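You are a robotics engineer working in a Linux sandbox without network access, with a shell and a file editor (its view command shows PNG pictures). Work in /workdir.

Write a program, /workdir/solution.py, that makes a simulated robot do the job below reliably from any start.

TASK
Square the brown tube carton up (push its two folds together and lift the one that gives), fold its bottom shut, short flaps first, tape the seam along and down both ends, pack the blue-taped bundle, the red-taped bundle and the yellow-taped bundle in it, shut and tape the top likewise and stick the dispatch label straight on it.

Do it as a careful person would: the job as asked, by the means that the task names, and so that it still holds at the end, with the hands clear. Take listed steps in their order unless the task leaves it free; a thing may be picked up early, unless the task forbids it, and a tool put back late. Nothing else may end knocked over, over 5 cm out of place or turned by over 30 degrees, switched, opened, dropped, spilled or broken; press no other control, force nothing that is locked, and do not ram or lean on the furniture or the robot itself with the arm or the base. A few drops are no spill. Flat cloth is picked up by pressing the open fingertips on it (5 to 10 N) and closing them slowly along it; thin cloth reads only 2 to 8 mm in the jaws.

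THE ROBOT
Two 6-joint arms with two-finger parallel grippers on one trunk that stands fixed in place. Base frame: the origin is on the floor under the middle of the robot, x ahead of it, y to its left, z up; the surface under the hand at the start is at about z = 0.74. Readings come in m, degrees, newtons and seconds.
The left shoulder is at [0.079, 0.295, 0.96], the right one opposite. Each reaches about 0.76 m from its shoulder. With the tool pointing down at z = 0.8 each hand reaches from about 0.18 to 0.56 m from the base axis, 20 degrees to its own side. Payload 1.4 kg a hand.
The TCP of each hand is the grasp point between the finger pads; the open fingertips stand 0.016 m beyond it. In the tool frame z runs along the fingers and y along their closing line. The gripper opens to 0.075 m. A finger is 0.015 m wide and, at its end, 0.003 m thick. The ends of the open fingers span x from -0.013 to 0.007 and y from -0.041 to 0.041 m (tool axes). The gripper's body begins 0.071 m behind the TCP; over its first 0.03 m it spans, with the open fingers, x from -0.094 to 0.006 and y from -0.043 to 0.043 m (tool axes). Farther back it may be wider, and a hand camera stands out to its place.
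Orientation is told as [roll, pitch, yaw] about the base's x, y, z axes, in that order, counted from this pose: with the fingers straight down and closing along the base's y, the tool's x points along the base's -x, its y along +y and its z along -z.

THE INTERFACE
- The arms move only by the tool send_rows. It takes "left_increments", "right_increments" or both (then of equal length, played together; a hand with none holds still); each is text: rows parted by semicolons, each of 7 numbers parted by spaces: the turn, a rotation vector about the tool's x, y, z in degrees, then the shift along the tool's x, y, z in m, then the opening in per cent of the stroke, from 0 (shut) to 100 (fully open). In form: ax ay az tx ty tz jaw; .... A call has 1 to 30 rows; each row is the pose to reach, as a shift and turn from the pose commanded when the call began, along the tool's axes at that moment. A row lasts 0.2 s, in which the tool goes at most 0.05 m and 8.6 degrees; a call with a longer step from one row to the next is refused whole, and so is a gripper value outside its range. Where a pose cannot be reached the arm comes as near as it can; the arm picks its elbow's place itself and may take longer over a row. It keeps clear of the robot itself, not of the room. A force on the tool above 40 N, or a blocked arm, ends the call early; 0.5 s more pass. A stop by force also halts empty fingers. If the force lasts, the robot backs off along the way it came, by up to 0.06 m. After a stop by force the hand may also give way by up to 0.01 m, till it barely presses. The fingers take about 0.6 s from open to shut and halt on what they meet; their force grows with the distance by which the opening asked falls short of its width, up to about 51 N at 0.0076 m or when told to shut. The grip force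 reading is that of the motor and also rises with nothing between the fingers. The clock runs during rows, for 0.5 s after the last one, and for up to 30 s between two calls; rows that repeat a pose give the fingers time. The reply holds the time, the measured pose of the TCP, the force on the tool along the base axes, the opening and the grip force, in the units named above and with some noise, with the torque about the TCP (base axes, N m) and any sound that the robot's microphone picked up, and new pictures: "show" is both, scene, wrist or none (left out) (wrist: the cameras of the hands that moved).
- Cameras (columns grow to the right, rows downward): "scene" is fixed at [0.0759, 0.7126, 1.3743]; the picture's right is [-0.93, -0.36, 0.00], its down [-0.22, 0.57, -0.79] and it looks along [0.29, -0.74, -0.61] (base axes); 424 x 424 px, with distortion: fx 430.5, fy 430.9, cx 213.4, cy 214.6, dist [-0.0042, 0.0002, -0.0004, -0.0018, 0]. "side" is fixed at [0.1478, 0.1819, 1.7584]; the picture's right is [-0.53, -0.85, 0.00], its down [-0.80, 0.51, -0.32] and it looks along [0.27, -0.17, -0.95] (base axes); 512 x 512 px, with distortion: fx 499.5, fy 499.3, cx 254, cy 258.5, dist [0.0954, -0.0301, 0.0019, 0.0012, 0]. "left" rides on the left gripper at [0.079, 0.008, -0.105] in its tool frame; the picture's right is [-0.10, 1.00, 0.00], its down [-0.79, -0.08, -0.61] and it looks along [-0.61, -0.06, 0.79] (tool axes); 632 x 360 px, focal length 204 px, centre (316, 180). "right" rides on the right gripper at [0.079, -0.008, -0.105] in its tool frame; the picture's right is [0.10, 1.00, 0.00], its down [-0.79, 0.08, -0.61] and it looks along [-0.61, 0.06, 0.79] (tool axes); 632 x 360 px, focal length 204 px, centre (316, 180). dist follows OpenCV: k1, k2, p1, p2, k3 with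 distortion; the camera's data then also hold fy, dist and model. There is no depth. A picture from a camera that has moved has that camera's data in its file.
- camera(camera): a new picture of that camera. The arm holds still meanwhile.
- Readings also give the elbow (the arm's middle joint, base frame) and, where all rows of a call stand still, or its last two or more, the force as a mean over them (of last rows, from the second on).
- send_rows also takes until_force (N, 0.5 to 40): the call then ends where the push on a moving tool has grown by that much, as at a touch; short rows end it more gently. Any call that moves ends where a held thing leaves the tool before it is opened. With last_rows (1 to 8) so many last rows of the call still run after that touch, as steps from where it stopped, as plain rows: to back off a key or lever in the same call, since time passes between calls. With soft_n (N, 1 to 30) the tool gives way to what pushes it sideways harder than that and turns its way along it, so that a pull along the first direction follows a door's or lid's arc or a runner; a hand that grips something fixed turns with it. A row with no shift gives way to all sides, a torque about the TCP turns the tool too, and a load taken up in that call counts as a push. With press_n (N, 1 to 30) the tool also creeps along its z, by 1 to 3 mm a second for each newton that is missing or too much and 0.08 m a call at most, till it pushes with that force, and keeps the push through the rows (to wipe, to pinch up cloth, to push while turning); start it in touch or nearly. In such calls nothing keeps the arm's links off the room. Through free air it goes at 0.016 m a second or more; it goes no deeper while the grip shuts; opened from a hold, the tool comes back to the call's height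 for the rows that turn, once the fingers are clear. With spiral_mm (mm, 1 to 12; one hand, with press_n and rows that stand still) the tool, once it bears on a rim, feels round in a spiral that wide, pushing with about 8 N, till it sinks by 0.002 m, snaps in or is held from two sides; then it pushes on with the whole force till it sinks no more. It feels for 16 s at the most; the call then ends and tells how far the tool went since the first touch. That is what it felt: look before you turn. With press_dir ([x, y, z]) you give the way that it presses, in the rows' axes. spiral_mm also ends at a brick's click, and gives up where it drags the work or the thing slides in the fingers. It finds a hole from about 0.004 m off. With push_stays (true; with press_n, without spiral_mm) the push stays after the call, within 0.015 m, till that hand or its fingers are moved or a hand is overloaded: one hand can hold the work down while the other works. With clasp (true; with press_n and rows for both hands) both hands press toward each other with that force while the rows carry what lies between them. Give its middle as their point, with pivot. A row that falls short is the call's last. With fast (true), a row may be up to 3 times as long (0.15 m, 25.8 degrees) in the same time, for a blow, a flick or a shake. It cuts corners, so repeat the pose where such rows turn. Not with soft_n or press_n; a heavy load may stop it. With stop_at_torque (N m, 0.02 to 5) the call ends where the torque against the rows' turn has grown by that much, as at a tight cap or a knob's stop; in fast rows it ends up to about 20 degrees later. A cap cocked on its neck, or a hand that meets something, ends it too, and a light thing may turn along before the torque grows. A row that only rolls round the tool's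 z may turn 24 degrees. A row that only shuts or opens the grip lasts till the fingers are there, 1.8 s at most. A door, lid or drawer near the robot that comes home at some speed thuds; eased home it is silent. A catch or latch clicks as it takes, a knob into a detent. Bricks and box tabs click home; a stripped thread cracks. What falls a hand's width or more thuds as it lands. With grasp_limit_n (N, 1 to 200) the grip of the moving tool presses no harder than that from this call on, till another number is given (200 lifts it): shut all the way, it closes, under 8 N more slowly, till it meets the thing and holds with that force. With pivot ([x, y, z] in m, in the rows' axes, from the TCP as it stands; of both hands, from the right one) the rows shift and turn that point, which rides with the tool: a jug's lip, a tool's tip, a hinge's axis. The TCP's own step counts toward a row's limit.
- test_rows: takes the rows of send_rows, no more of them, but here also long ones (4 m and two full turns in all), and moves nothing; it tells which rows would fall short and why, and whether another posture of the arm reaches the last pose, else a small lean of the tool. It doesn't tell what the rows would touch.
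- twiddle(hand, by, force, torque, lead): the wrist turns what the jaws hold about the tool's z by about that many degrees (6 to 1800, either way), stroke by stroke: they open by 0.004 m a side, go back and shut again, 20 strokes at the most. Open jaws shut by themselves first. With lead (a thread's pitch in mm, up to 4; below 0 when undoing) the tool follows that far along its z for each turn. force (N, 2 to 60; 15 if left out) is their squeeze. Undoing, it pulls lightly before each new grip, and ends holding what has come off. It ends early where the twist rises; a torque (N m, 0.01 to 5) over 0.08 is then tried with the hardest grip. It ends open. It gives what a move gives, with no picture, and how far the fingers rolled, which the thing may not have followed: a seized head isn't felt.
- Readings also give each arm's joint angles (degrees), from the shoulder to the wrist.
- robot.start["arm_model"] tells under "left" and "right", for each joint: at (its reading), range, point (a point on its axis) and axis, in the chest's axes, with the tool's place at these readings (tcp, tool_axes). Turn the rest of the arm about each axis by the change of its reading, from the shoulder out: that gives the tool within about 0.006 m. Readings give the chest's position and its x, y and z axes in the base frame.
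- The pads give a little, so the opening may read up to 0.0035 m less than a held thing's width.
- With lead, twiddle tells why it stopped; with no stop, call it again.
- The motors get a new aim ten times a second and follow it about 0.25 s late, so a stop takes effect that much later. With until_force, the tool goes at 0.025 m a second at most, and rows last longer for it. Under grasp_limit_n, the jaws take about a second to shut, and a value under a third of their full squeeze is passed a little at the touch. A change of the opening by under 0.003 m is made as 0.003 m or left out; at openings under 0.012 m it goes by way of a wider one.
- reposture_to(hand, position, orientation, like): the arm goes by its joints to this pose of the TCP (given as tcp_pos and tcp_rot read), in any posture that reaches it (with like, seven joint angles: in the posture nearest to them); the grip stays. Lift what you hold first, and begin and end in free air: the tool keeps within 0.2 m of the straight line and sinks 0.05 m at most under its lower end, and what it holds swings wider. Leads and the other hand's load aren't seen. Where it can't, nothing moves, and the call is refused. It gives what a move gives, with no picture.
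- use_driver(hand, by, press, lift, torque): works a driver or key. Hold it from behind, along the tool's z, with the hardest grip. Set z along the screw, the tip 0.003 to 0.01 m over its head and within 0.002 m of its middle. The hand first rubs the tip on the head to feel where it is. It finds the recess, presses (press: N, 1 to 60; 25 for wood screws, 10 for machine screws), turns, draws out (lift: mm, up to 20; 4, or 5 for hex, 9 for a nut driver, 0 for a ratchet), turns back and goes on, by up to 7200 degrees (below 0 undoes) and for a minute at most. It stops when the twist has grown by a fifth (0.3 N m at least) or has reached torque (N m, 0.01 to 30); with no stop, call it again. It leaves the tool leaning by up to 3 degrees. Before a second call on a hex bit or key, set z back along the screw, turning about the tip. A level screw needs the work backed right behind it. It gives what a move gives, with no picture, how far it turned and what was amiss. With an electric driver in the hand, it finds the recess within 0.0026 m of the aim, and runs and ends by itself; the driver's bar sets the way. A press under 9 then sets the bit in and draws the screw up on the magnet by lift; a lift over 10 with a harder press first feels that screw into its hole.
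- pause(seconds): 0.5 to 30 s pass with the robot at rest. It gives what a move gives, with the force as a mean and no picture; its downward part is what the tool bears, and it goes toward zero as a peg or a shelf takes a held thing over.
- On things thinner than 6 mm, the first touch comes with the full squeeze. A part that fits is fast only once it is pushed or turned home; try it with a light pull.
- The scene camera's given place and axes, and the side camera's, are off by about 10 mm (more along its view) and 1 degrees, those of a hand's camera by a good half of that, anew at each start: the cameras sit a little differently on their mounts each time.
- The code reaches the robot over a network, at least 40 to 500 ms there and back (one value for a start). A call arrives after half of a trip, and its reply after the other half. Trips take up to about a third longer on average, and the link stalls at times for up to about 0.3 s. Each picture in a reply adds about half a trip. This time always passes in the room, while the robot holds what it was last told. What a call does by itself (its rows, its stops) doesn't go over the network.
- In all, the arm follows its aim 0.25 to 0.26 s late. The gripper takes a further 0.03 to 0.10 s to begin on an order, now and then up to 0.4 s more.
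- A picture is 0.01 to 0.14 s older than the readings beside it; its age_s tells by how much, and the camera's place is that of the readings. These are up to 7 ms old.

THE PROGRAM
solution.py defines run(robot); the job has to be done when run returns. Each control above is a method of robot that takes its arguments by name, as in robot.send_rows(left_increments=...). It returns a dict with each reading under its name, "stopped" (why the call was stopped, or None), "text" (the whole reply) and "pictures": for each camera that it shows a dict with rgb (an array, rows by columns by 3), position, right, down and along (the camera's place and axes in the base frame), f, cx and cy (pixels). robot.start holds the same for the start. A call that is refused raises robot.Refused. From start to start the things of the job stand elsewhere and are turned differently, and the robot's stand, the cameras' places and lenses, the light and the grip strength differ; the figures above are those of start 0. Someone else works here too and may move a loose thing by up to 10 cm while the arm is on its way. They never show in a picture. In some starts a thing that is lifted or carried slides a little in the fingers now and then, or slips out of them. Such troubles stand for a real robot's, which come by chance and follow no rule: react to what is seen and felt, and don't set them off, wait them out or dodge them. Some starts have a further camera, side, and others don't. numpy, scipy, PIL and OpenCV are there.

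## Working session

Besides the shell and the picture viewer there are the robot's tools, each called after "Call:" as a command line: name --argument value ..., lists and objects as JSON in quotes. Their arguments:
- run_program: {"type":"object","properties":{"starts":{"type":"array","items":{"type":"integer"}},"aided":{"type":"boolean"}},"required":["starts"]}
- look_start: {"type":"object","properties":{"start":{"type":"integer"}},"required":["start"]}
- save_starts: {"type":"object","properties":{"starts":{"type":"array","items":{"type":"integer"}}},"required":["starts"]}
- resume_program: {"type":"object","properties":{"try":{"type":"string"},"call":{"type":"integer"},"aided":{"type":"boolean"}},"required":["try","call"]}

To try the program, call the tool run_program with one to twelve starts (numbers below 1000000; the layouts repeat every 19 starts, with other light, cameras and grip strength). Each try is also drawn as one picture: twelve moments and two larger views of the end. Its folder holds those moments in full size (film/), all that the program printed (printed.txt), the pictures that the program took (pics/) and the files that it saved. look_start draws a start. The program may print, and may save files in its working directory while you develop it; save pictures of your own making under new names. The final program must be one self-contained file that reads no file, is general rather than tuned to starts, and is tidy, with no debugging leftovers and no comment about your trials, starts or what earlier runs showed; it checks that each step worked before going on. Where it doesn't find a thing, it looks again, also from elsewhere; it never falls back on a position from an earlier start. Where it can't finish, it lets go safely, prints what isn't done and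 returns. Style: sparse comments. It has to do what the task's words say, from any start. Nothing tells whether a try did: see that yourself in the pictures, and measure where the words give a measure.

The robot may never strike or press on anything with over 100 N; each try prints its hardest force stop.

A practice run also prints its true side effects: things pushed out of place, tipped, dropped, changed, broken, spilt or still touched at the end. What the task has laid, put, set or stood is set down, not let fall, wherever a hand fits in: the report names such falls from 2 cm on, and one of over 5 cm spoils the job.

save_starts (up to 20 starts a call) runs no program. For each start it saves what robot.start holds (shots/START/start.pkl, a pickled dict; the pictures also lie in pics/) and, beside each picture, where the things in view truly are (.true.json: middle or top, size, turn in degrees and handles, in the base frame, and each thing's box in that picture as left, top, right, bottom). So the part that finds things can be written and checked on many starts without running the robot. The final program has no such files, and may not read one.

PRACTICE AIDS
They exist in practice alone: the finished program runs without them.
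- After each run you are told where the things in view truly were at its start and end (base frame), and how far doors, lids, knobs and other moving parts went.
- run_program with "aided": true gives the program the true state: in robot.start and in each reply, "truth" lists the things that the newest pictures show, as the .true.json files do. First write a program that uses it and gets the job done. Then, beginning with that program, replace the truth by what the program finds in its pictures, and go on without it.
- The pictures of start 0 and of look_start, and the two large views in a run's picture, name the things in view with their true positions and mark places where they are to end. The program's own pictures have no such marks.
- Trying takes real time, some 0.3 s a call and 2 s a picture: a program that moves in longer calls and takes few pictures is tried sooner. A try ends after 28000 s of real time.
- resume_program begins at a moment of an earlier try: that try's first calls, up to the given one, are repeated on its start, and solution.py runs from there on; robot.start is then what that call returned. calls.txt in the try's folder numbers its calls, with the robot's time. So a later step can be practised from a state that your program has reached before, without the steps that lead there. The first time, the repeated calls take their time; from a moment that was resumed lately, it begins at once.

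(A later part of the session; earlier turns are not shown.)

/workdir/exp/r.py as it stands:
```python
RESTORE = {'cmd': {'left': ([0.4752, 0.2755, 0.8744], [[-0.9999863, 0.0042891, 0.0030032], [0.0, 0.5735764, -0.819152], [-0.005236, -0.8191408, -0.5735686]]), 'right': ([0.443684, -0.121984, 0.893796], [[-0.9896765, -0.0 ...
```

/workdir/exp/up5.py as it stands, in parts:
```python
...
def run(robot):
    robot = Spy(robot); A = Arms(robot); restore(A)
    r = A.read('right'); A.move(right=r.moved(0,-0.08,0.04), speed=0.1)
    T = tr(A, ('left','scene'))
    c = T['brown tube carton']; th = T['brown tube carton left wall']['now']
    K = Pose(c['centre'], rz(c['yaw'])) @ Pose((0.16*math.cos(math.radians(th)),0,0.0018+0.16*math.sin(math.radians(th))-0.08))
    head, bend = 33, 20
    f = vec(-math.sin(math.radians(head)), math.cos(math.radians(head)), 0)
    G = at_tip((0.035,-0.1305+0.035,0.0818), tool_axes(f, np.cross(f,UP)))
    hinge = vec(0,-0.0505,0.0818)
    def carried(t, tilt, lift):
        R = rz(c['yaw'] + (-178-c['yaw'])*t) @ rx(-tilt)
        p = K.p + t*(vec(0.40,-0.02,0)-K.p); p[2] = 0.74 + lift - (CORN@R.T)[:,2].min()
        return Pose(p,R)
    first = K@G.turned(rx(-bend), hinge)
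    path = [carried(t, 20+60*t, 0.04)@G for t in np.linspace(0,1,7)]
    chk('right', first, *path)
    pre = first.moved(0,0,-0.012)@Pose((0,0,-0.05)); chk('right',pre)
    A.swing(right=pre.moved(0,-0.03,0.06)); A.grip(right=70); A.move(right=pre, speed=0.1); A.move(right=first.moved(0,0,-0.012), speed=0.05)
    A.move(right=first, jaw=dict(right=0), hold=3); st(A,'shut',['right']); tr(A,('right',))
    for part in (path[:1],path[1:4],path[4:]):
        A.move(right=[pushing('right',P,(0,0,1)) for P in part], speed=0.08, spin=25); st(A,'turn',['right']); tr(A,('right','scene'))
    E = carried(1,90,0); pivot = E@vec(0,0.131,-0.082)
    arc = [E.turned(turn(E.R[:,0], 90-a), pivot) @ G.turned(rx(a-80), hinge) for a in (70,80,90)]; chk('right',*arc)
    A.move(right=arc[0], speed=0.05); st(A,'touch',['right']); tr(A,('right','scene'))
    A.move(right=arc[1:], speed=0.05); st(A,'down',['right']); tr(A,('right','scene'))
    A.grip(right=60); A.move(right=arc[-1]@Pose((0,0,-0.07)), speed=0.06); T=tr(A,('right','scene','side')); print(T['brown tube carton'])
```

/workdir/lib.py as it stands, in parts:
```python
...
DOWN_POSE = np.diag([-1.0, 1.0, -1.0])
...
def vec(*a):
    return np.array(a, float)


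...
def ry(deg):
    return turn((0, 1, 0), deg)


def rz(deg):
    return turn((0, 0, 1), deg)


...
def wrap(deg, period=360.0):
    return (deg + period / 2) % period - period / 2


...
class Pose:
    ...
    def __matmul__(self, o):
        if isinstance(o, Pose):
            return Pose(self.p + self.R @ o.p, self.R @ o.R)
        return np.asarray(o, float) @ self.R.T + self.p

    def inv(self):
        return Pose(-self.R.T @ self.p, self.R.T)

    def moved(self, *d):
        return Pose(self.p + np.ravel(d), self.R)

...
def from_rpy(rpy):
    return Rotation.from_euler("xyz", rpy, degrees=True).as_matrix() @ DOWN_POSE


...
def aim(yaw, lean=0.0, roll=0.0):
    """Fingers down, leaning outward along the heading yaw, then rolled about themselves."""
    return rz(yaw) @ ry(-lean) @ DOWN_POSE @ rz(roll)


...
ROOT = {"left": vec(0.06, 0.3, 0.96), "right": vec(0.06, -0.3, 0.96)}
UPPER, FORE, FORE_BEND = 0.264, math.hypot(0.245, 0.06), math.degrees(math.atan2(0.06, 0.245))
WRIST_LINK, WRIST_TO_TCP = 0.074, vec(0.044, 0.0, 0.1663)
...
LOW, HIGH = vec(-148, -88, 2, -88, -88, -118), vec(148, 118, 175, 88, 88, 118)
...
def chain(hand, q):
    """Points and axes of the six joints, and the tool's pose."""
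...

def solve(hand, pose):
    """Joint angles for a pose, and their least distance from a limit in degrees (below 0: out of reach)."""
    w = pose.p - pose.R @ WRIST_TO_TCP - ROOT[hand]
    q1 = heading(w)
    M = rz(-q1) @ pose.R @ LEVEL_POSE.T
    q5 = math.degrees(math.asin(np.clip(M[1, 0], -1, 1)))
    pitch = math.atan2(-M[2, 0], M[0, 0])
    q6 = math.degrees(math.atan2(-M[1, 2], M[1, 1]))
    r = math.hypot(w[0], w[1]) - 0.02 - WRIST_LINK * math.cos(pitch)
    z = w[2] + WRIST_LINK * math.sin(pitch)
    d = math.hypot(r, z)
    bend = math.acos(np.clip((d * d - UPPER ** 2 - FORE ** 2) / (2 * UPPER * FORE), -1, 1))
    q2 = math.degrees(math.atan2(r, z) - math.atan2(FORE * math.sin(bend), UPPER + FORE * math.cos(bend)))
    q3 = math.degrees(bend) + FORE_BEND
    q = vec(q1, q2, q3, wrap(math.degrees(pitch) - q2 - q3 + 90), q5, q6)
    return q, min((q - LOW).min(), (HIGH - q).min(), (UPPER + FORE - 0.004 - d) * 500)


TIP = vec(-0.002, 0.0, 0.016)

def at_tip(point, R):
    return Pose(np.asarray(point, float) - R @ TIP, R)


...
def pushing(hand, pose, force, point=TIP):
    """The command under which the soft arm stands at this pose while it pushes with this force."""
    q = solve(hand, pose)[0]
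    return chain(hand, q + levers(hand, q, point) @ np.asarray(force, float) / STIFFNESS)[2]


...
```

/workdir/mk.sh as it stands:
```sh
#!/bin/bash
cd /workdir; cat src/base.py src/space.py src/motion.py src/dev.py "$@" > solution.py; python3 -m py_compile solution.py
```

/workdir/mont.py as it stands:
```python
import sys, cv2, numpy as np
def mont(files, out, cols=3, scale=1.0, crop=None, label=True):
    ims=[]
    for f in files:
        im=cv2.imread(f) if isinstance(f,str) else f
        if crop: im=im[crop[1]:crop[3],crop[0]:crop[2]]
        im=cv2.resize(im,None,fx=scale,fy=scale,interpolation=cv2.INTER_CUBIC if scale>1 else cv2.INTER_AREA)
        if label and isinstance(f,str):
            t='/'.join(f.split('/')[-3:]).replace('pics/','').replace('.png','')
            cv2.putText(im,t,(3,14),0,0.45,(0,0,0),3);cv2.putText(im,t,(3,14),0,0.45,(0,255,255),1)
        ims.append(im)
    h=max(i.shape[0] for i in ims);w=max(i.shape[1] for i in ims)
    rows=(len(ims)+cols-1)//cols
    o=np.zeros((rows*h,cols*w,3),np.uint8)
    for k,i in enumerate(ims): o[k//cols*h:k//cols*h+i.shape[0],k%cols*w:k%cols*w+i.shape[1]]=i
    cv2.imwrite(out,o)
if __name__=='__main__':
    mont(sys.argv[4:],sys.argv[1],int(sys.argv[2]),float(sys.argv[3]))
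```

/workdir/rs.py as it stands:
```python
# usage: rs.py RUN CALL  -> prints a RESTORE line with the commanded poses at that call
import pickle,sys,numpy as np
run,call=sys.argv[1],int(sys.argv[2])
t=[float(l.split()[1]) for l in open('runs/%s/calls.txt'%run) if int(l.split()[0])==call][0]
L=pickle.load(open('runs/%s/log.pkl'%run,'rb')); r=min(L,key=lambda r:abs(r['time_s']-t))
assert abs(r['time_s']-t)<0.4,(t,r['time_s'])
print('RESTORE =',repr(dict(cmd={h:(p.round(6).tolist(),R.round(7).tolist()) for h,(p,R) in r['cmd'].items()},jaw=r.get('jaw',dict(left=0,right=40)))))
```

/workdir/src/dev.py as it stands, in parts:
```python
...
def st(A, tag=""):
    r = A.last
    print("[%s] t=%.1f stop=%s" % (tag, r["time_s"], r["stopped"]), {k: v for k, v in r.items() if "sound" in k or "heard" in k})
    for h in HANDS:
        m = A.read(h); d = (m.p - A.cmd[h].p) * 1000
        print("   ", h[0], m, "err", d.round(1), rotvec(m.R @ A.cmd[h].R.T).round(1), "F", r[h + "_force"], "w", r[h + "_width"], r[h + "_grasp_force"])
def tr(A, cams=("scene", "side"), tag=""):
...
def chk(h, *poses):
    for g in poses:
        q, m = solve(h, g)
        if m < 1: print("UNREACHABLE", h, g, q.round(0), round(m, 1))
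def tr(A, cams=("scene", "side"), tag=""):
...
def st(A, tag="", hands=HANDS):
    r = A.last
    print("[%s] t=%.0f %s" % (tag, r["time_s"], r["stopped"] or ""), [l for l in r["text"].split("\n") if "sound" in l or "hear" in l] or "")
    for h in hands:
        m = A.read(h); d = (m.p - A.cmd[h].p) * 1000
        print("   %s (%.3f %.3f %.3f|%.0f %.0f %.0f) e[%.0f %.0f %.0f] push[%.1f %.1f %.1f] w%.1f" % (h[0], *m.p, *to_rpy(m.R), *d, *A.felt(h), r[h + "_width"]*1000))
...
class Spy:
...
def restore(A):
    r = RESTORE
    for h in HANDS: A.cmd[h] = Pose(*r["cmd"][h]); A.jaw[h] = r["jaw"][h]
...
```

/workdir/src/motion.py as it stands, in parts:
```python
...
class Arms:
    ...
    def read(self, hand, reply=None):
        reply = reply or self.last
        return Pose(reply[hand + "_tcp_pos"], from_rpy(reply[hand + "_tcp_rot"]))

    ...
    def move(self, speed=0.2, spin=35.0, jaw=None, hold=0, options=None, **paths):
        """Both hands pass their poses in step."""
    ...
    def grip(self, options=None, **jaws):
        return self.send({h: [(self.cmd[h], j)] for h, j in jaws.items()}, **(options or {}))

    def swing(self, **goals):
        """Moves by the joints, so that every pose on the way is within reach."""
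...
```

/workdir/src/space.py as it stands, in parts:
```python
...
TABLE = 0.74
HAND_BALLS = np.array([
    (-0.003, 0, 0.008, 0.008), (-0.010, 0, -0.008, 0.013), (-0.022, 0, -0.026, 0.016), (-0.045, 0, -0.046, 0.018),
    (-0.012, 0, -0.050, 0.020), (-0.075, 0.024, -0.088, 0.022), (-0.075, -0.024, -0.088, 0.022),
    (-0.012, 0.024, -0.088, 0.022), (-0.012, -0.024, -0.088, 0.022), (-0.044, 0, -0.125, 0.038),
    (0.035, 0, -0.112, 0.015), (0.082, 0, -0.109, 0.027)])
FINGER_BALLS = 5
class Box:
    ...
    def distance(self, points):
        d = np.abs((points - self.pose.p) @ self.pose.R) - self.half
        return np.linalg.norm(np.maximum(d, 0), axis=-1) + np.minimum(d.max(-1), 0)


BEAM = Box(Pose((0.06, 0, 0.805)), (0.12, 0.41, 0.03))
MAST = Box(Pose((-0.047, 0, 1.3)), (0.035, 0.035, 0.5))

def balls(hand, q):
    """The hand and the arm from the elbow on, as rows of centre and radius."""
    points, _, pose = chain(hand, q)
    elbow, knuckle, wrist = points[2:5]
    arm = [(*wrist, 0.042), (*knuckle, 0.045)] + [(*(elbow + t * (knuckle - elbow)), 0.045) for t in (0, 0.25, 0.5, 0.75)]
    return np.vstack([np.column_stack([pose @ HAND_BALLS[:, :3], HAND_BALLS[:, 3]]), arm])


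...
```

Call:
resume_program --try "036_start5" --call 81 --aided true

```text
start 5: the program ran to its end; ended at 166 s after 29 calls; force stops 0; side effects: none; picture: runs/044_start5/film.png
truly, at the start (base frame, m): brown tube carton middle [0.46, -0.09, 0.742], turned -90.0 degrees; blue-taped bundle middle [0.435, 0.068, 0.758], turned 86.0 degrees; brown tube carton inside top [0.415, -0.09, 0.823], turned -90.0 degrees; red-taped bundle middle [0.426, 0.141, 0.758], turned -94.0 degrees; yellow-taped bundle middle [0.574, 0.281, 0.758], turned -51.0 degrees; dispatch label middle [0.685, -0.3, 0.815], turned -90.0 degrees; brown tube carton front bottom flap middle [0.369, -0.09, 0.742], turned to 0.0 degrees (shut 90.0, open 0.0); brown tube carton left bottom flap middle [0.373, -0.05, 0.748], turned to 0.0 degrees (shut 90.0, open 0.0); brown tube carton back bottom flap middle [0.369, -0.25, 0.751], turned to 0.0 degrees (shut 90.0, open 0.0); brown tube carton left wall middle [0.46, -0.05, 0.748], turned to 2.0 degrees (shut 90.0, open 0.0); brown tube carton back wall middle [0.46, -0.25, 0.751], turned to 178.0 degrees (shut 90.0, open 0.0); brown tube carton front top flap middle [0.551, -0.09, 0.742], turned to 0.0 degrees (shut 90.0, open 0.0); brown tube carton left top flap middle [0.547, -0.05, 0.748], turned to 0.0 degrees (shut 90.0, open 0.0); brown tube carton back top flap middle [0.551, -0.25, 0.751], turned to 0.0 degrees (shut 90.0, open 0.0); leaflet middle [0.0, 0.799, 0.873], turned 0.0 degrees
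truly, at the end (base frame, m): brown tube carton middle [0.428, 0.076, 0.871], turned -179.0 degrees; blue-taped bundle middle [0.37, 0.31, 0.758], turned 90.0 degrees; brown tube carton inside top [0.429, -0.006, 0.916], turned -179.0 degrees; red-taped bundle middle [0.368, 0.38, 0.758], turned -90.0 degrees; yellow-taped bundle middle [0.58, 0.308, 0.758], turned -66.0 degrees; dispatch label middle [0.685, -0.3, 0.815], turned -90.0 degrees; brown tube carton right bottom flap middle [0.295, -0.006, 0.959], turned to 1.2 degrees (shut 90.0, open 0.0); brown tube carton back bottom flap middle [0.404, -0.085, 0.963], turned to 0.9 degrees (shut 90.0, open 0.0); brown tube carton right wall middle [0.294, -0.006, 0.871], turned to 80.6 degrees (shut 90.0, open 0.0); brown tube carton back wall middle [0.404, -0.086, 0.871], turned to 99.4 degrees (shut 90.0, open 0.0); brown tube carton front bottom flap middle [0.428, 0.076, 0.963], turned to 0.2 degrees (shut 90.0, open 0.0); brown tube carton front top flap middle [0.428, 0.076, 0.78], turned to -0.2 degrees (shut 90.0, open 0.0); brown tube carton left bottom flap middle [0.537, -0.004, 0.959], turned to 0.9 degrees (shut 90.0, open 0.0); brown tube carton right top flap middle [0.294, -0.006, 0.784], turned to 0.0 degrees (shut 90.0, open 0.0); brown tube carton back top flap middle [0.404, -0.086, 0.78], turned to 0.3 degrees (shut 90.0, open 0.0); brown tube carton left wall middle [0.538, -0.004, 0.871], turned to 80.6 degrees (shut 90.0, open 0.0)
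truly, parts that move: brown tube carton front bottom flap turns from 90 (shut) to 0 (open) degrees: 0 at the start, 0 to 0.2 on the way, 0.2 at the end; brown tube carton left bottom flap turns from 90 (shut) to 0 (open) degrees: 0 at the start, 0 to 0.9 on the way, 0.9 at the end; brown tube carton back bottom flap turns from 90 (shut) to 0 (open) degrees: 0 at the start, -12.9 to 6.1 on the way, 0.9 at the end; brown tube carton left wall turns from 90 (shut) to 0 (open) degrees: 2 at the start, 2 to 91.1 on the way, 80.6 at the end; brown tube carton back wall turns from 90 (shut) to 0 (open) degrees: 178 at the start, 88.9 to 178 on the way, 99.4 at the end; brown tube carton front top flap turns from 90 (shut) to 0 (open) degrees: 0 at the start, -0.3 to 1.3 on the way, -0.2 at the end; brown tube carton left top flap turns from 90 (shut) to 0 (open) degrees: 0 at the start, 0 to 0.1 on the way, 0.1 at the end; brown tube carton back top flap turns from 90 (shut) to 0 (open) degrees: 0 at the start, 0 to 0.3 on the way, 0.3 at the end
   T  ([0.439, 0.016, 0.742], -100.0, 0) [0.395, 0.023, 0.823] kb=-1 kt=-0 kw=99 ft=1 lb=1 lt=0 lw=81 rb=1 rt=0 rw=81
[shut] t=146  
   r (0.326 -0.037 0.928|-74 -10 111) e[2 -1 5] push[-0.0 0.6 -1.7] w2.6
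   T  ([0.435, 0.029, 0.747], -102.0, 5) [0.399, 0.037, 0.832] kb=-13 kt=-0 kw=106 fb=0 lb=1 lt=0 lw=74 rb=1 rt=0 rw=74
[turn] t=148  
   r (0.353 -0.040 1.011|-72 -10 111) e[-3 -0 -13] push[1.4 0.5 1.2] w2.6
   T  ([0.417, 0.03, 0.819], -101.0, 19) [0.401, 0.034, 0.911] kb=-2 kt=-0 kw=104 fb=0 lb=1 lt=0 lw=76 rb=1 rt=0 rw=76
[turn] t=152  
   r (0.377 -0.041 1.069|-45 -24 64) e[-4 -1 -6] push[-0.0 0.1 0.8] w2.6
   T  ([0.404, 0.049, 0.873], -140.0, 48) [0.425, 0.026, 0.961] kb=-2 kt=-0 kw=103 fb=0 ft=1 lb=1 lw=77 rb=1 rt=0 rw=77
[turn] t=156  
   r (0.355 -0.085 1.041|-13 -32 9) e[-3 -2 -6] push[-0.1 0.4 1.5] w2.6
   T  ([0.427, 0.052, 0.89], -179.0, 76) [0.431, -0.017, 0.953] kb=-4 kt=-0 kw=103 fb=0 ft=1 lb=1 lw=77 rb=1 rt=0 rw=77
[touch] t=158  
   r (0.353 -0.025 1.022|-12 -32 9) e[-2 -4 -1] push[-0.7 0.3 1.6] w2.6
   T  ([0.429, 0.109, 0.871], -180.0, 77) [0.431, 0.04, 0.933] kb=-4 kt=-0 kw=103 fb=0 ft=1 lb=1 lw=77 rb=1 rt=0 rw=77
[down] t=162  
   r (0.361 -0.083 0.984|-9 -34 7) e[4 10 6] push[0.3 -1.4 -1.8] w2.6
   T  ([0.428, 0.076, 0.872], -179.0, 90) [0.429, -0.006, 0.916] kb=6 kt=0 kw=99 fb=0 ft=-0 lb=1 lw=81 rb=1 rt=0 rw=81
   T  ([0.428, 0.076, 0.871], -179.0, 90) [0.429, -0.006, 0.916] kb=1 kt=0 kw=99 fb=0 ft=-0 lb=1 lw=81 rb=1 rt=0 rw=81
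{'name': 'brown tube carton', 'centre': [0.428, 0.076, 0.871], 'size': [0.24, 0.101, 0.004], 'yaw': -179.0, 'tilt': 90, 'foot_top_z': [0.821, 0.922]}
```

```bash
cd /workdir
python3 - <<'E'
s=open('src/base.py').read()
a=s.index('def solve(hand, pose):'); b=s.index('TIP = vec(')
s=s[:a]+'''def solve(hand, pose):
    """Joint angles for one or many poses, and their least distance from a limit in degrees (below 0: out of reach)."""
    wx, wy, wz = np.moveaxis(pose.p - pose.R @ WRIST_TO_TCP - ROOT[hand], -1, 0)
    q1 = np.arctan2(wy, wx)
    c, s = np.cos(q1), np.sin(q1)
    across = [c * pose.R[..., 1, k] - s * pose.R[..., 0, k] for k in range(3)]
    pitch = np.arctan2(-pose.R[..., 2, 2], c * pose.R[..., 0, 2] + s * pose.R[..., 1, 2])
    r = np.hypot(wx, wy) - 0.02 - WRIST_LINK * np.cos(pitch)
    z = wz + WRIST_LINK * np.sin(pitch)
    d = np.hypot(r, z)
    bend = np.arccos(np.clip((d * d - UPPER ** 2 - FORE ** 2) / (2 * UPPER * FORE), -1, 1))
    q2 = np.arctan2(r, z) - np.arctan2(FORE * np.sin(bend), UPPER + FORE * np.cos(bend))
    q3 = bend + math.radians(FORE_BEND)
    q = wrap(np.degrees(np.stack([q1, q2, q3, pitch - q2 - q3 + math.pi / 2, np.arcsin(np.clip(across[2], -1, 1)),
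                                  np.arctan2(across[0], across[1])], -1)))
    return q, np.minimum(np.minimum(q - LOW, HIGH - q).min(-1), (UPPER + FORE - 0.004 - d) * 500)


'''+s[b:]
s=s.replace("return Pose(self.p + self.R @ o.p, self.R @ o.R)","return Pose(self.p + (self.R @ o.p[..., None])[..., 0], self.R @ o.R)")
s=s.replace('''    def inv(self):''','''    def __getitem__(self, i):
        return Pose(self.p[i], self.R[i])

    def inv(self):''')
open('src/base.py','w').write(s)
s=open('src/space.py').read()
a=s.index('def balls(')
s=s[:a]+'''FLOOR = Box(Pose((0.5, 0, TABLE - 0.5)), (1, 1, 0.5))
RADII = np.append(HAND_BALLS[:, 3], [0.042, 0.045, 0.045, 0.045, 0.045, 0.045])


def balls(hand, pose):
    """Centres of the balls that fill the hand and the arm from the elbow on."""
    q = np.radians(solve(hand, pose)[0])
    ray = lambda slope: np.stack([np.cos(q[..., 0]) * np.cos(slope), np.sin(q[..., 0]) * np.cos(slope), -np.sin(slope)], -1)
    elbow = ROOT[hand] + 0.02 * ray(0 * q[..., 0]) + UPPER * ray(q[..., 1] - math.pi / 2)
    wrist = pose.p - pose.R @ WRIST_TO_TCP
    knuckle = wrist - WRIST_LINK * ray(q[..., 1] + q[..., 2] + q[..., 3] - math.pi / 2)
    arm = np.stack([wrist, knuckle] + [elbow + t * (knuckle - elbow) for t in (0, 0.25, 0.5, 0.75)], -2)
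    return np.concatenate([pose.p[..., None, :] + HAND_BALLS[:, :3] @ np.swapaxes(pose.R, -1, -2), arm], -2)


def ease(hand, pose, boxes=(), touching=(), other=None):
    """The lesser of the joints' margin in degrees and the clearance in mm; the fingers may touch some boxes."""
    score, centres = solve(hand, pose)[1], balls(hand, pose)
    for first, group in ((0, (BEAM, MAST, *boxes)), (FINGER_BALLS, (FLOOR, *touching))):
        for box in group:
            score = np.minimum(score, 1000 * (box.distance(centres[..., first:, :]) - RADII[first:]).min(-1))
    if other is not None:
        gaps = np.linalg.norm(centres[..., None, :] - other, axis=-1) - RADII[:, None] - RADII
        score = np.minimum(score, 1000 * gaps.min((-1, -2)))
    return score


def aims(yaws, leans, rolls):
    """Many orientations at once, and their yaw, lean and roll."""
    grid = np.array(np.meshgrid(yaws, leans, rolls, indexing="ij"), float).reshape(3, -1).T
    spin = lambda axis, deg: Rotation.from_euler(axis, deg[:, None], degrees=True).as_matrix()
    return spin("z", grid[:, 0]) @ spin("y", -grid[:, 1]) @ DOWN_POSE @ spin("z", grid[:, 2]), grid
'''
open('src/space.py','w').write(s)
E
cat src/base.py src/space.py > lib.py
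cat > t.py <<'E'
from lib import *
import time
np.set_printoptions(precision=3,suppress=True,linewidth=200)
g=Pose((0.4,-0.1,0.9),aim(30,25,40)); q,m=solve('right',g); print(q,m,chain('right',q)[2],g); print(balls('right',g)[12:15],chain('right',q)[0][2:5])
# standing frame S: x along seam, z up, origin on hinge plane
S=Pose((0.416,-0.005,0.922),rz(1))
def plates(short=0):
    return [Box(S@Pose((0,s*0.082,0.04)),(0.124,0.003,0.04)) for s in (1,-1)]
body=Box(S@Pose((0,0,-0.09)),(0.124,0.084,0.09))
R,grid=aims(range(-180,180,15),range(0,71,10),range(-180,180,15))
for hand,end in (('right',-1),('left',1),('left',-1),('right',1)):
  for angs in ((0,30,60,90),(90,115,135)):
    t=time.time(); sc=99
    for a in np.radians(angs):
        p=S@vec(end*(0.122-0.055*math.sin(a)+0.003*math.cos(a)),0,0.055*math.cos(a)+0.003*math.sin(a))
        F=Box(S@Pose((end*0.122,0,0),ry(-end*math.degrees(a)))@Pose((0,0,0.037)),(0.002,0.08,0.037))
        P=at_tip(p,R)
        sc=np.minimum(sc,ease(hand,P,plates(),[F]+([body] if a<1.6 else [])))
        sc=np.minimum(sc,12+1000*(F.distance(balls(hand,P)[:,1:5])-RADII[1:5]).min(-1))
    i=np.argsort(-sc)[:4]; print(hand,end,angs,[(grid[k].tolist(),round(sc[k],1)) for k in i],round(time.time()-t,2))
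E
python3 t.py; grep -n send_rows runs/044_start5/calls.txt | tail -3; tail -4 runs/044_start5/calls.txt | cut -c1-100
```

```text
[ 25.956  14.558 108.525  31.971   1.708  36.334] 56.02887254216094 (0.4000 -0.1000 0.9000 | 16.7 -18.9 -12.8) (0.4000 -0.1000 0.9000 | 16.7 -18.9 -12.8)
[[ 0.38  -0.144  1.065]
 [ 0.352 -0.158  1.132]
 [ 0.138 -0.262  1.216]] [[ 0.138 -0.262  1.216]
 [ 0.352 -0.158  1.132]
 [ 0.38  -0.144  1.065]]
right -1 (0, 30, 60, 90) [([15.0, 60.0, -30.0], np.float64(17.8)), ([15.0, 30.0, -135.0], np.float64(17.8)), ([0.0, 30.0, -150.0], np.float64(17.3)), ([0.0, 60.0, 15.0], np.float64(17.0))] 0.24
right -1 (90, 115, 135) [([45.0, 10.0, 30.0], np.float64(20.9)), ([60.0, 10.0, 45.0], np.float64(20.8)), ([30.0, 10.0, 30.0], np.float64(20.6)), ([30.0, 10.0, 15.0], np.float64(20.5))] 0.15
left 1 (0, 30, 60, 90) [([-45.0, 30.0, 60.0], np.float64(5.9)), ([-60.0, 30.0, 60.0], np.float64(5.4)), ([0.0, 40.0, -30.0], np.float64(5.3)), ([-30.0, 30.0, 75.0], np.float64(5.3))] 0.22
left 1 (90, 115, 135) [([-15.0, 30.0, -15.0], np.float64(17.9)), ([0.0, 40.0, 0.0], np.float64(17.8)), ([0.0, 30.0, 0.0], np.float64(17.7)), ([15.0, 40.0, 0.0], np.float64(17.0))] 0.15
left -1 (0, 30, 60, 90) [([-15.0, 30.0, 135.0], np.float64(17.8)), ([-15.0, 60.0, 30.0], np.float64(17.8)), ([0.0, 30.0, 150.0], np.float64(17.3)), ([-15.0, 50.0, 60.0], np.float64(17.1))] 0.22
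left -1 (90, 115, 135) [([-60.0, 10.0, -45.0], np.float64(21.0)), ([-45.0, 10.0, -30.0], np.float64(20.9)), ([-30.0, 10.0, -30.0], np.float64(20.6)), ([-30.0, 10.0, -15.0], np.float64(20.5))] 0.15
right 1 (0, 30, 60, 90) [([45.0, 30.0, -60.0], np.float64(5.9)), ([60.0, 30.0, -60.0], np.float64(5.5)), ([0.0, 40.0, 30.0], np.float64(5.5)), ([45.0, 30.0, -75.0], np.float64(5.3))] 0.21
right 1 (90, 115, 135) [([0.0, 30.0, 0.0], np.float64(20.1)), ([15.0, 30.0, 0.0], np.float64(19.3)), ([0.0, 40.0, 0.0], np.float64(17.8)), ([15.0, 30.0, 15.0], np.float64(17.4))] 0.15
103:103 161.6 s send_rows
106:106 163.4 s send_rows
107:107 165.3 s send_rows
107 165.3 s send_rows
108 165.5 s camera
109 165.9 s camera
110 166.2 s camera
```

```bash
cd /workdir; python3 rs.py 044_start5 107 > exp/r.py; cat > exp/f1.py <<'E'

def frame(T):
    c = T['brown tube carton']; th = math.radians(T['brown tube carton left wall']['now'])
    C = Pose(c['centre'], rz(c['yaw']))
    return Pose(C@vec(0.08*math.cos(th),0.0018+0.08*math.sin(th),0.0505), rz(c['yaw']+180))
def run(robot):
    robot = Spy(robot); A = Arms(robot); restore(A)
    S = frame(tr(A,('scene','side'))); print(S)
    def at(end, a, R, f=0, out=0, r=0.058):
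        s, c = math.sin(math.radians(a)), math.cos(math.radians(a))
        p = S@vec(end*(0.122-r*s+(0.006+out)*c), 0, r*c+(0.006+out)*s)
        h = 'right' if end<0 else 'left'
        g = at_tip(p,R); chk(h,g)
        return pushing(h, g, f*(S.R@vec(-end*c,0,-s)))
    RR, RL = aim(15,20,0), aim(-25,35,20)
    A.move(right=A.cmd['right'].moved(-0.03,-0.05,0.0)); A.grip(left=0,right=0)
    A.swing(right=at(-1,0,RR,out=0.04).moved(0,-0.06,0.02), left=at(1,0,RL,out=0.03).moved(0,0.1,0.07))
    A.move(right=at(-1,0,RR,out=0.015), left=[at(1,0,RL,out=0.03).moved(0,0,0.06), at(1,0,RL,out=0.015)], speed=0.1); st(A,'at'); tr(A,('right','scene'))
    for aa in ((0,10),(20,30),(40,50,60),(70,80,90)):
        A.move(right=[at(-1,a,RR,2) for a in aa], left=[at(1,a,RL,2) for a in aa], speed=0.05); st(A,str(aa[-1])); tr(A,('right','scene'))
    A.move(right=[at(-1,a,RR) for a in (80,60,40,20)], left=[at(1,a,RL) for a in (80,60,40,20)], speed=0.08); st(A,'back'); tr(A,('right','scene'))
    A.move(right=[at(-1,a,RR,2) for a in (40,60,80,100,115)], left=[at(1,a,RL,2) for a in (40,60,80,100,115)], speed=0.06); st(A,'115'); tr(A,('right','scene'))
    A.move(right=[at(-1,a,RR,2) for a in (125,140)], speed=0.06); st(A,'140'); tr(A,('right','scene'))
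    A.move(right=[at(-1,a,RR) for a in (120,90,60,40,20)], left=[at(1,a,RL) for a in (100,80,60,40,20)], speed=0.08); st(A,'back'); tr(A,('right','scene'))
E
./mk.sh exp/r.py exp/f1.py
```

```text
(no output)
```

Call:
resume_program --try "044_start5" --call 107 --aided true

```text
start 5: the program ran to its end; ended at 191 s after 32 calls; force stops 0; side effects: tube carton right bottom is still touched; picture: runs/045_start5/film.png
truly, at the start (base frame, m): brown tube carton middle [0.46, -0.09, 0.742], turned -90.0 degrees; blue-taped bundle middle [0.435, 0.068, 0.758], turned 86.0 degrees; brown tube carton inside top [0.415, -0.09, 0.823], turned -90.0 degrees; red-taped bundle middle [0.426, 0.141, 0.758], turned -94.0 degrees; yellow-taped bundle middle [0.574, 0.281, 0.758], turned -51.0 degrees; dispatch label middle [0.685, -0.3, 0.815], turned -90.0 degrees; brown tube carton front bottom flap middle [0.369, -0.09, 0.742], turned to 0.0 degrees (shut 90.0, open 0.0); brown tube carton left bottom flap middle [0.373, -0.05, 0.748], turned to 0.0 degrees (shut 90.0, open 0.0); brown tube carton back bottom flap middle [0.369, -0.25, 0.751], turned to 0.0 degrees (shut 90.0, open 0.0); brown tube carton left wall middle [0.46, -0.05, 0.748], turned to 2.0 degrees (shut 90.0, open 0.0); brown tube carton back wall middle [0.46, -0.25, 0.751], turned to 178.0 degrees (shut 90.0, open 0.0); brown tube carton front top flap middle [0.551, -0.09, 0.742], turned to 0.0 degrees (shut 90.0, open 0.0); brown tube carton left top flap middle [0.547, -0.05, 0.748], turned to 0.0 degrees (shut 90.0, open 0.0); brown tube carton back top flap middle [0.551, -0.25, 0.751], turned to 0.0 degrees (shut 90.0, open 0.0); leaflet middle [0.0, 0.799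, 0.873], turned 0.0 degrees
truly, at the end (base frame, m): brown tube carton middle [0.499, 0.068, 0.871], turned 179.0 degrees; blue-taped bundle middle [0.37, 0.31, 0.758], turned 90.0 degrees; brown tube carton inside top [0.498, -0.013, 0.916], turned 179.0 degrees; red-taped bundle middle [0.368, 0.38, 0.758], turned -90.0 degrees; yellow-taped bundle middle [0.58, 0.308, 0.758], turned -66.0 degrees; dispatch label middle [0.685, -0.3, 0.815], turned -90.0 degrees; brown tube carton right wall middle [0.364, -0.011, 0.871], turned to 81.5 degrees (shut 90.0, open 0.0); brown tube carton front bottom flap middle [0.499, 0.068, 0.963], turned to 0.2 degrees (shut 90.0, open 0.0); brown tube carton right bottom flap middle [0.38, -0.013, 0.956], turned to 23.0 degrees (shut 90.0, open 0.0); brown tube carton back bottom flap middle [0.473, -0.094, 0.963], turned to -1.5 degrees (shut 90.0, open 0.0); brown tube carton left bottom flap middle [0.608, -0.014, 0.959], turned to -0.6 degrees (shut 90.0, open 0.0); brown tube carton right top flap middle [0.364, -0.011, 0.784], turned to 0.0 degrees (shut 90.0, open 0.0); brown tube carton back wall middle [0.474, -0.093, 0.871], turned to 98.5 degrees (shut 90.0, open 0.0); brown tube carton left wall middle [0.608, -0.014, 0.871], turned to 81.5 degrees (shut 90.0, open 0.0); brown tube carton front top flap middle [0.499, 0.067, 0.78], turned to 1.3 degrees (shut 90.0, open 0.0); brown tube carton back top flap middle [0.474, -0.093, 0.78], turned to 0.4 degrees (shut 90.0, open 0.0)
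truly, parts that move: brown tube carton front bottom flap turns from 90 (shut) to 0 (open) degrees: 0 at the start, 0 to 0.2 on the way, 0.2 at the end; brown tube carton left bottom flap turns from 90 (shut) to 0 (open) degrees: 0 at the start, -0.6 to 0.9 on the way, -0.6 at the end; brown tube carton back bottom flap turns from 90 (shut) to 0 (open) degrees: 0 at the start, -12.9 to 6.1 on the way, -1.5 at the end; brown tube carton left wall turns from 90 (shut) to 0 (open) degrees: 2 at the start, 2 to 91.1 on the way, 81.5 at the end; brown tube carton back wall turns from 90 (shut) to 0 (open) degrees: 178 at the start, 88.9 to 178 on the way, 98.5 at the end; brown tube carton front top flap turns from 90 (shut) to 0 (open) degrees: 0 at the start, -0.3 to 1.3 on the way, 1.3 at the end; brown tube carton left top flap turns from 90 (shut) to 0 (open) degrees: 0 at the start, 0 to 0.1 on the way, 0.1 at the end; brown tube carton back top flap turns from 90 (shut) to 0 (open) degrees: 0 at the start, 0 to 0.4 on the way, 0.4 at the end
ws> stopped in row 1 (left hand): the arm was blocked (arm near the other arm); the commanded pose is now the measured one
[90] t=182 stopped in row 1 (left hand): the arm was blocked (arm near the other arm); the commanded pose is now the measured one 
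   l (0.514 0.003 0.977|12 -30 -48) e[0 0 0] push[0.0 0.0 0.0] w0.0
   r (0.297 -0.004 1.000|0 -22 15) e[0 0 0] push[0.0 0.0 0.0] w0.0
   T  ([0.446, 0.074, 0.871], 178.0, 90) [0.443, -0.008, 0.916] kb=1 kw=100 fb=0 ft=-0 lb=-1 lt=0 lw=80 rb=2 rt=0 rw=80
   <21 send_rows> left hand out of reach, approached as far as the arm can: row 1 (row 1: the arm would meet the other arm; short by 0.01 m and 1.0 degrees) | right hand out of reach, approached as far as the arm can: row 1 (row 1: the arm would meet the other arm; short by 0.009 m and 0.0 degrees)
[back] t=183  
   l (0.514 0.003 0.977|12 -30 -48) e[0 0 0] push[0.0 0.0 0.0] w0.0
   r (0.298 -0.005 0.999|0 -22 15) e[0 0 0] push[0.0 0.0 0.0] w0.0
   T  ([0.446, 0.074, 0.871], 178.0, 90) [0.443, -0.008, 0.916] kb=1 kw=100 fb=0 ft=-0 lb=-1 lt=0 lw=80 rb=2 rt=0 rw=80
   <24 send_rows> stopped in row 1 (left hand): the arm was blocked (arm near the other arm); the commanded pose is now the measured one
[115] t=185 stopped in row 1 (left hand): the arm was blocked (arm near the other arm); the commanded pose is now the measured one 
   l (0.514 0.003 0.977|12 -30 -48) e[0 0 0] push[0.0 0.0 0.0] w0.0
   r (0.297 -0.004 0.999|0 -22 15) e[0 0 0] push[0.0 0.0 0.0] w0.0
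   T  ([0.446, 0.074, 0.871], 178.0, 90) [0.443, -0.008, 0.916] kb=1 kw=100 fb=0 ft=-0 lb=-1 lt=0 lw=80 rb=2 rt=0 rw=80
[140] t=188  
   l (0.514 0.003 0.977|12 -30 -48) e[0 0 0] push[0.1 -0.1 -0.2] w0.0
   r (0.337 -0.001 0.913|1 -23 15) e[19 11 24] push[-0.4 1.0 -8.7] w0.0
   T  ([0.499, 0.068, 0.871], 179.0, 90) [0.498, -0.013, 0.916] kb=-2 kt=0 kw=98 fb=0 ft=1 lb=-1 lw=82 rb=25 rt=0 rw=82
   <30 send_rows> left hand out of reach, approached as far as the arm can: row 3 (row 3: the arm would meet the other arm; short by 0.015 m and 1.0 degrees) | right hand out of reach, approached as far as the arm can: row 3 (row 3: the arm would meet the other arm; short by 0.008 m and 1.0 degrees) | the left forearm leant on something, up to 8 N
[back] t=190  
   l (0.499 0.006 0.958|13 -32 -48) e[0 0 0] push[0.0 0.0 0.0] w0.0
   r (0.331 -0.005 0.913|-0 -22 16) e[0 0 0] push[0.0 0.0 0.0] w0.0
   T  ([0.499, 0.068, 0.871], 179.0, 90) [0.498, -0.013, 0.916] kb=-2 kt=0 kw=98 fb=0 ft=1 lb=-1 lw=82 rb=23 rt=0 rw=82
```

```bash
cd /workdir; head -24 runs/045_start5/printed.txt | cut -c1-220; python3 mont.py v/a.png 3 1.0 $(ls runs/045_start5/film/* | sed -n '4p;7p;12p')
```

```text
   T  ([0.428, 0.076, 0.871], -179.0, 90) [0.429, -0.006, 0.916] kb=1 kt=0 kw=99 fb=0 ft=-0 lb=1 lw=81 rb=1 rt=0 rw=81
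(0.4163 -0.0049 0.9215 | 180.0 -0.0 -179.0)
UNREACHABLE left (0.5649 0.0030 0.9915 | 13.5 -32.6 -49.0) [-33.  61.  14.  70.   4.  14.] -8.0
UNREACHABLE left (0.5649 0.0030 0.9915 | 13.5 -32.6 -49.0) [-33.  61.  14.  70.   4.  14.] -8.0
UNREACHABLE left (0.5499 0.0027 0.9915 | 13.5 -32.6 -49.0) [-34.  61.  14.  71.   5.  13.] -2.7
   <6 send_rows> left hand out of reach, approached as far as the arm can: row 1 (row 1: the arm can't take that pose from this posture; short by 0.009 m and 0.0 degrees)
[at] t=172  
   l (0.556 0.103 1.055|14 -33 -49) e[0 0 0] push[0.0 0.0 0.0] w0.0
   r (0.246 -0.062 1.009|-0 -20 15) e[0 0 0] push[0.0 0.0 0.0] w0.0
   T  ([0.428, 0.076, 0.871], -179.0, 90) [0.429, -0.006, 0.916] kb=1 kt=0 kw=99 fb=0 lb=1 lt=0 lw=81 rb=1 rt=0 rw=81
[10] t=177  
   l (0.515 0.002 0.977|12 -30 -48) e[2 0 -8] push[-0.5 -0.3 0.8] w0.0
   r (0.297 -0.005 0.999|0 -22 14) e[-4 3 4] push[1.1 0.5 -2.7] w0.0
   T  ([0.444, 0.074, 0.871], 178.0, 90) [0.442, -0.008, 0.916] kb=1 kw=99 fb=0 ft=-0 lb=-1 lt=0 lw=81 rb=3 rt=0 rw=81
   <12 send_rows> stopped in row 2 (left hand): the arm was blocked (arm near the other arm); the commanded pose is now the measured one
[30] t=178 stopped in row 2 (left hand): the arm was blocked (arm near the other arm); the commanded pose is now the measured one 
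   l (0.514 0.003 0.978|12 -30 -48) e[0 0 0] push[0.0 0.0 0.0] w0.0
   r (0.297 -0.004 1.000|0 -22 14) e[0 0 0] push[0.0 0.0 0.0] w0.0
   T  ([0.445, 0.074, 0.871], 178.0, 90) [0.443, -0.008, 0.916] kb=1 kw=100 fb=0 ft=-0 lb=-1 lt=0 lw=80 rb=2 rt=0 rw=80
   <15 send_rows> stopped in row 2 (left hand): the arm was blocked (arm near the other arm); the commanded pose is now the measured one
[60] t=180 stopped in row 2 (left hand): the arm was blocked (arm near the other arm); the commanded pose is now the measured one 
   l (0.514 0.002 0.978|12 -30 -48) e[0 0 0] push[0.0 0.0 0.0] w0.0
   r (0.297 -0.005 1.000|0 -22 15) e[0 0 0] push[0.0 0.0 0.0] w0.0
   T  ([0.446, 0.074, 0.871], 178.0, 90) [0.443, -0.008, 0.916] kb=1 kw=100 fb=0 ft=-0 lb=-1 lt=0 lw=80 rb=2 rt=0 rw=80
```

View /workdir/v/a.png

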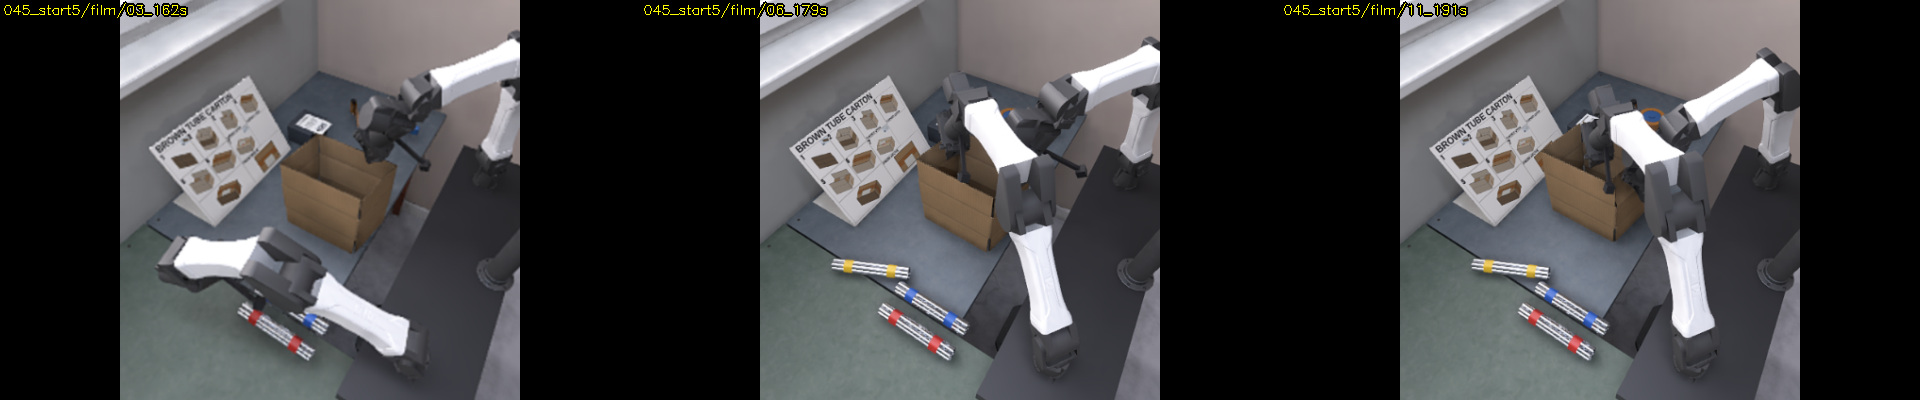

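```bash
cd /workdir; cat > t.py <<'E'
from lib import *
np.set_printoptions(precision=3,suppress=True,linewidth=200)
l=Pose((0.514,0.003,0.978),from_rpy((12,-30,-48))); r=Pose((0.297,-0.004,1.0),from_rpy((0,-22,14)))
a,b=balls('left',l),balls('right',r); g=np.linalg.norm(a[:,None]-b,axis=-1)-RADII[:,None]-RADII; print(g.min(),np.unravel_index(g.argmin(),g.shape))
l=Pose((0.499,0.006,0.958),from_rpy((13,-32,-48))); r=Pose((0.331,-0.005,0.913),from_rpy((0,-22,16)))
a,b=balls('left',l),balls('right',r); g=np.linalg.norm(a[:,None]-b,axis=-1)-RADII[:,None]-RADII; print(g.min(),np.unravel_index(g.argmin(),g.shape))
S=Pose((0.41,0,0.922),rz(90))
plates=[Box(S@Pose((0,s*0.082,0.04)),(0.124,0.003,0.04)) for s in (1,-1)]
body=Box(S@Pose((0,0,-0.09)),(0.124,0.084,0.09))
R,grid=aims(range(-180,180,15),range(0,71,10),range(-180,180,15))
mirror=Box(Pose((0.4,0.5,1)),(1,0.5,1))
for hand,end in (('right',-1),):
  for angs in ((0,30,60,90),(0,30,60,90,115,135)):
    sc=99
    for a in np.radians(angs):
        p=S@vec(end*(0.122-0.055*math.sin(a)+0.003*math.cos(a)),0,0.055*math.cos(a)+0.003*math.sin(a))
        F=Box(S@Pose((end*0.122,0,0),ry(-end*math.degrees(a)))@Pose((0,0,0.037)),(0.002,0.08,0.037))
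        P=at_tip(p,R)
        sc=np.minimum(sc,ease(hand,P,plates+[mirror],[F]+([body] if a<1.6 else [])))
        sc=np.minimum(sc,12+1000*(F.distance(balls(hand,P)[:,1:5])-RADII[1:5]).min(-1))
    i=np.argsort(-sc)[:8]; print(hand,end,angs,[(grid[k].tolist(),round(float(sc[k]),1)) for k in i])
E
python3 t.py
```

```text
0.03462939397914062 (np.int64(16), np.int64(5))
0.019687824755372556 (np.int64(11), np.int64(5))
right -1 (0, 30, 60, 90) [([75.0, 30.0, 135.0], 17.8), ([75.0, 60.0, 30.0], 17.8), ([75.0, 30.0, 150.0], 17.3), ([90.0, 30.0, 150.0], 17.3), ([90.0, 60.0, -15.0], 16.9), ([90.0, 60.0, 15.0], 16.9), ([90.0, 30.0, 165.0], 16.9), ([75.0, 60.0, 45.0], 16.9)]
right -1 (0, 30, 60, 90, 115, 135) [([90.0, 40.0, 0.0], 10.1), ([75.0, 40.0, 0.0], 10.0), ([60.0, 40.0, 15.0], 10.0), ([90.0, 40.0, 15.0], 9.8), ([90.0, 40.0, -15.0], 9.8), ([75.0, 40.0, 15.0], 9.6), ([75.0, 40.0, -15.0], 9.6), ([60.0, 40.0, 30.0], 8.5)]
```

```bash
cd /workdir
python3 rs.py 036_start5 81 > exp/r.py; python3 - <<'E'
s=open('exp/up5.py').read().replace('def run(robot):\n    robot = Spy(robot); A = Arms(robot); restore(A)','def stand(A, yaw1):').replace('-178-c','yaw1-c').replace('vec(0.40,-0.02,0)','vec(0.40,0.0,0)')
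s=s.replace("; st(A,'turn',['right']); tr(A,('right','scene'))","").replace("; st(A,'touch',['right']); tr(A,('right','scene'))","").replace("; st(A,'down',['right']); tr(A,('right','scene'))","").replace("; st(A,'shut',['right']); tr(A,('right',))","").replace("; T=tr(A,('right','scene','side')); print(T['brown tube carton'])","")
s+='''
def frame(T):
    c = T['brown tube carton']; th = math.radians(T['brown tube carton left wall']['now'])
    C = Pose(c['centre'], rz(c['yaw']))
    return Pose(C@vec(0.08*math.cos(th),0,0) + rz(c['yaw'])@vec(0,0.0018+0.08*math.sin(th),0.0505), rz(c['yaw']+180))
'''
open('exp/stand.py','w').write(s)
E
cat > exp/f2.py <<'E'

def run(robot):
    robot = Spy(robot); A = Arms(robot); restore(A)
    stand(A, -90)
    S = frame(tr(A,('scene','side'))); print(S)
    RR, RL = aim(85,35,0), aim(-85,35,0)
    def at(end, a, f=0, out=0, r=0.058):
        s, c = math.sin(math.radians(a)), math.cos(math.radians(a))
        p = S@vec(end*(0.122-r*s+(0.006+out)*c), 0, r*c+(0.006+out)*s)
        h = 'right' if end<0 else 'left'
        g = at_tip(p,RR if end<0 else RL); chk(h,g)
        return pushing(h, g, f*(S.R@vec(-end*c,0,-s)))
    A.move(right=A.cmd['right'].moved(-0.0,-0.15,0.0)); A.grip(left=0,right=0)
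    A.swing(right=at(-1,0,out=0.06), left=at(1,0,out=0.06))
    A.move(right=at(-1,0,out=0.008), left=at(1,0,out=0.008), speed=0.1); st(A,'at'); tr(A,('right','scene'))
    for aa in ((0,10),(20,30),(40,50,60),(70,80,90)):
        A.move(right=[at(-1,a,3) for a in aa], left=[at(1,a,3) for a in aa], speed=0.05); st(A,str(aa[-1])); tr(A,('right','scene'))
    A.move(right=[at(-1,a) for a in (80,60,40,20)], left=[at(1,a) for a in (80,60,40,20)], speed=0.08); st(A,'back'); tr(A,('right','scene'))
    A.move(right=[at(-1,a,3) for a in (40,60,80,100)], left=[at(1,a,3) for a in (40,60,80,100)], speed=0.06); st(A,'100'); tr(A,('right','scene'))
    A.move(left=[at(1,a) for a in (80,60,40,20)], speed=0.08)
    A.move(right=[at(-1,a,3) for a in (115,130,140)], speed=0.06); st(A,'140'); tr(A,('right','scene'))
    A.move(right=[at(-1,a) for a in (120,90,60,40,20)], speed=0.08); st(A,'back'); tr(A,('right','scene'))
E
./mk.sh exp/r.py exp/stand.py exp/f2.py
```

```text
(no output)
```

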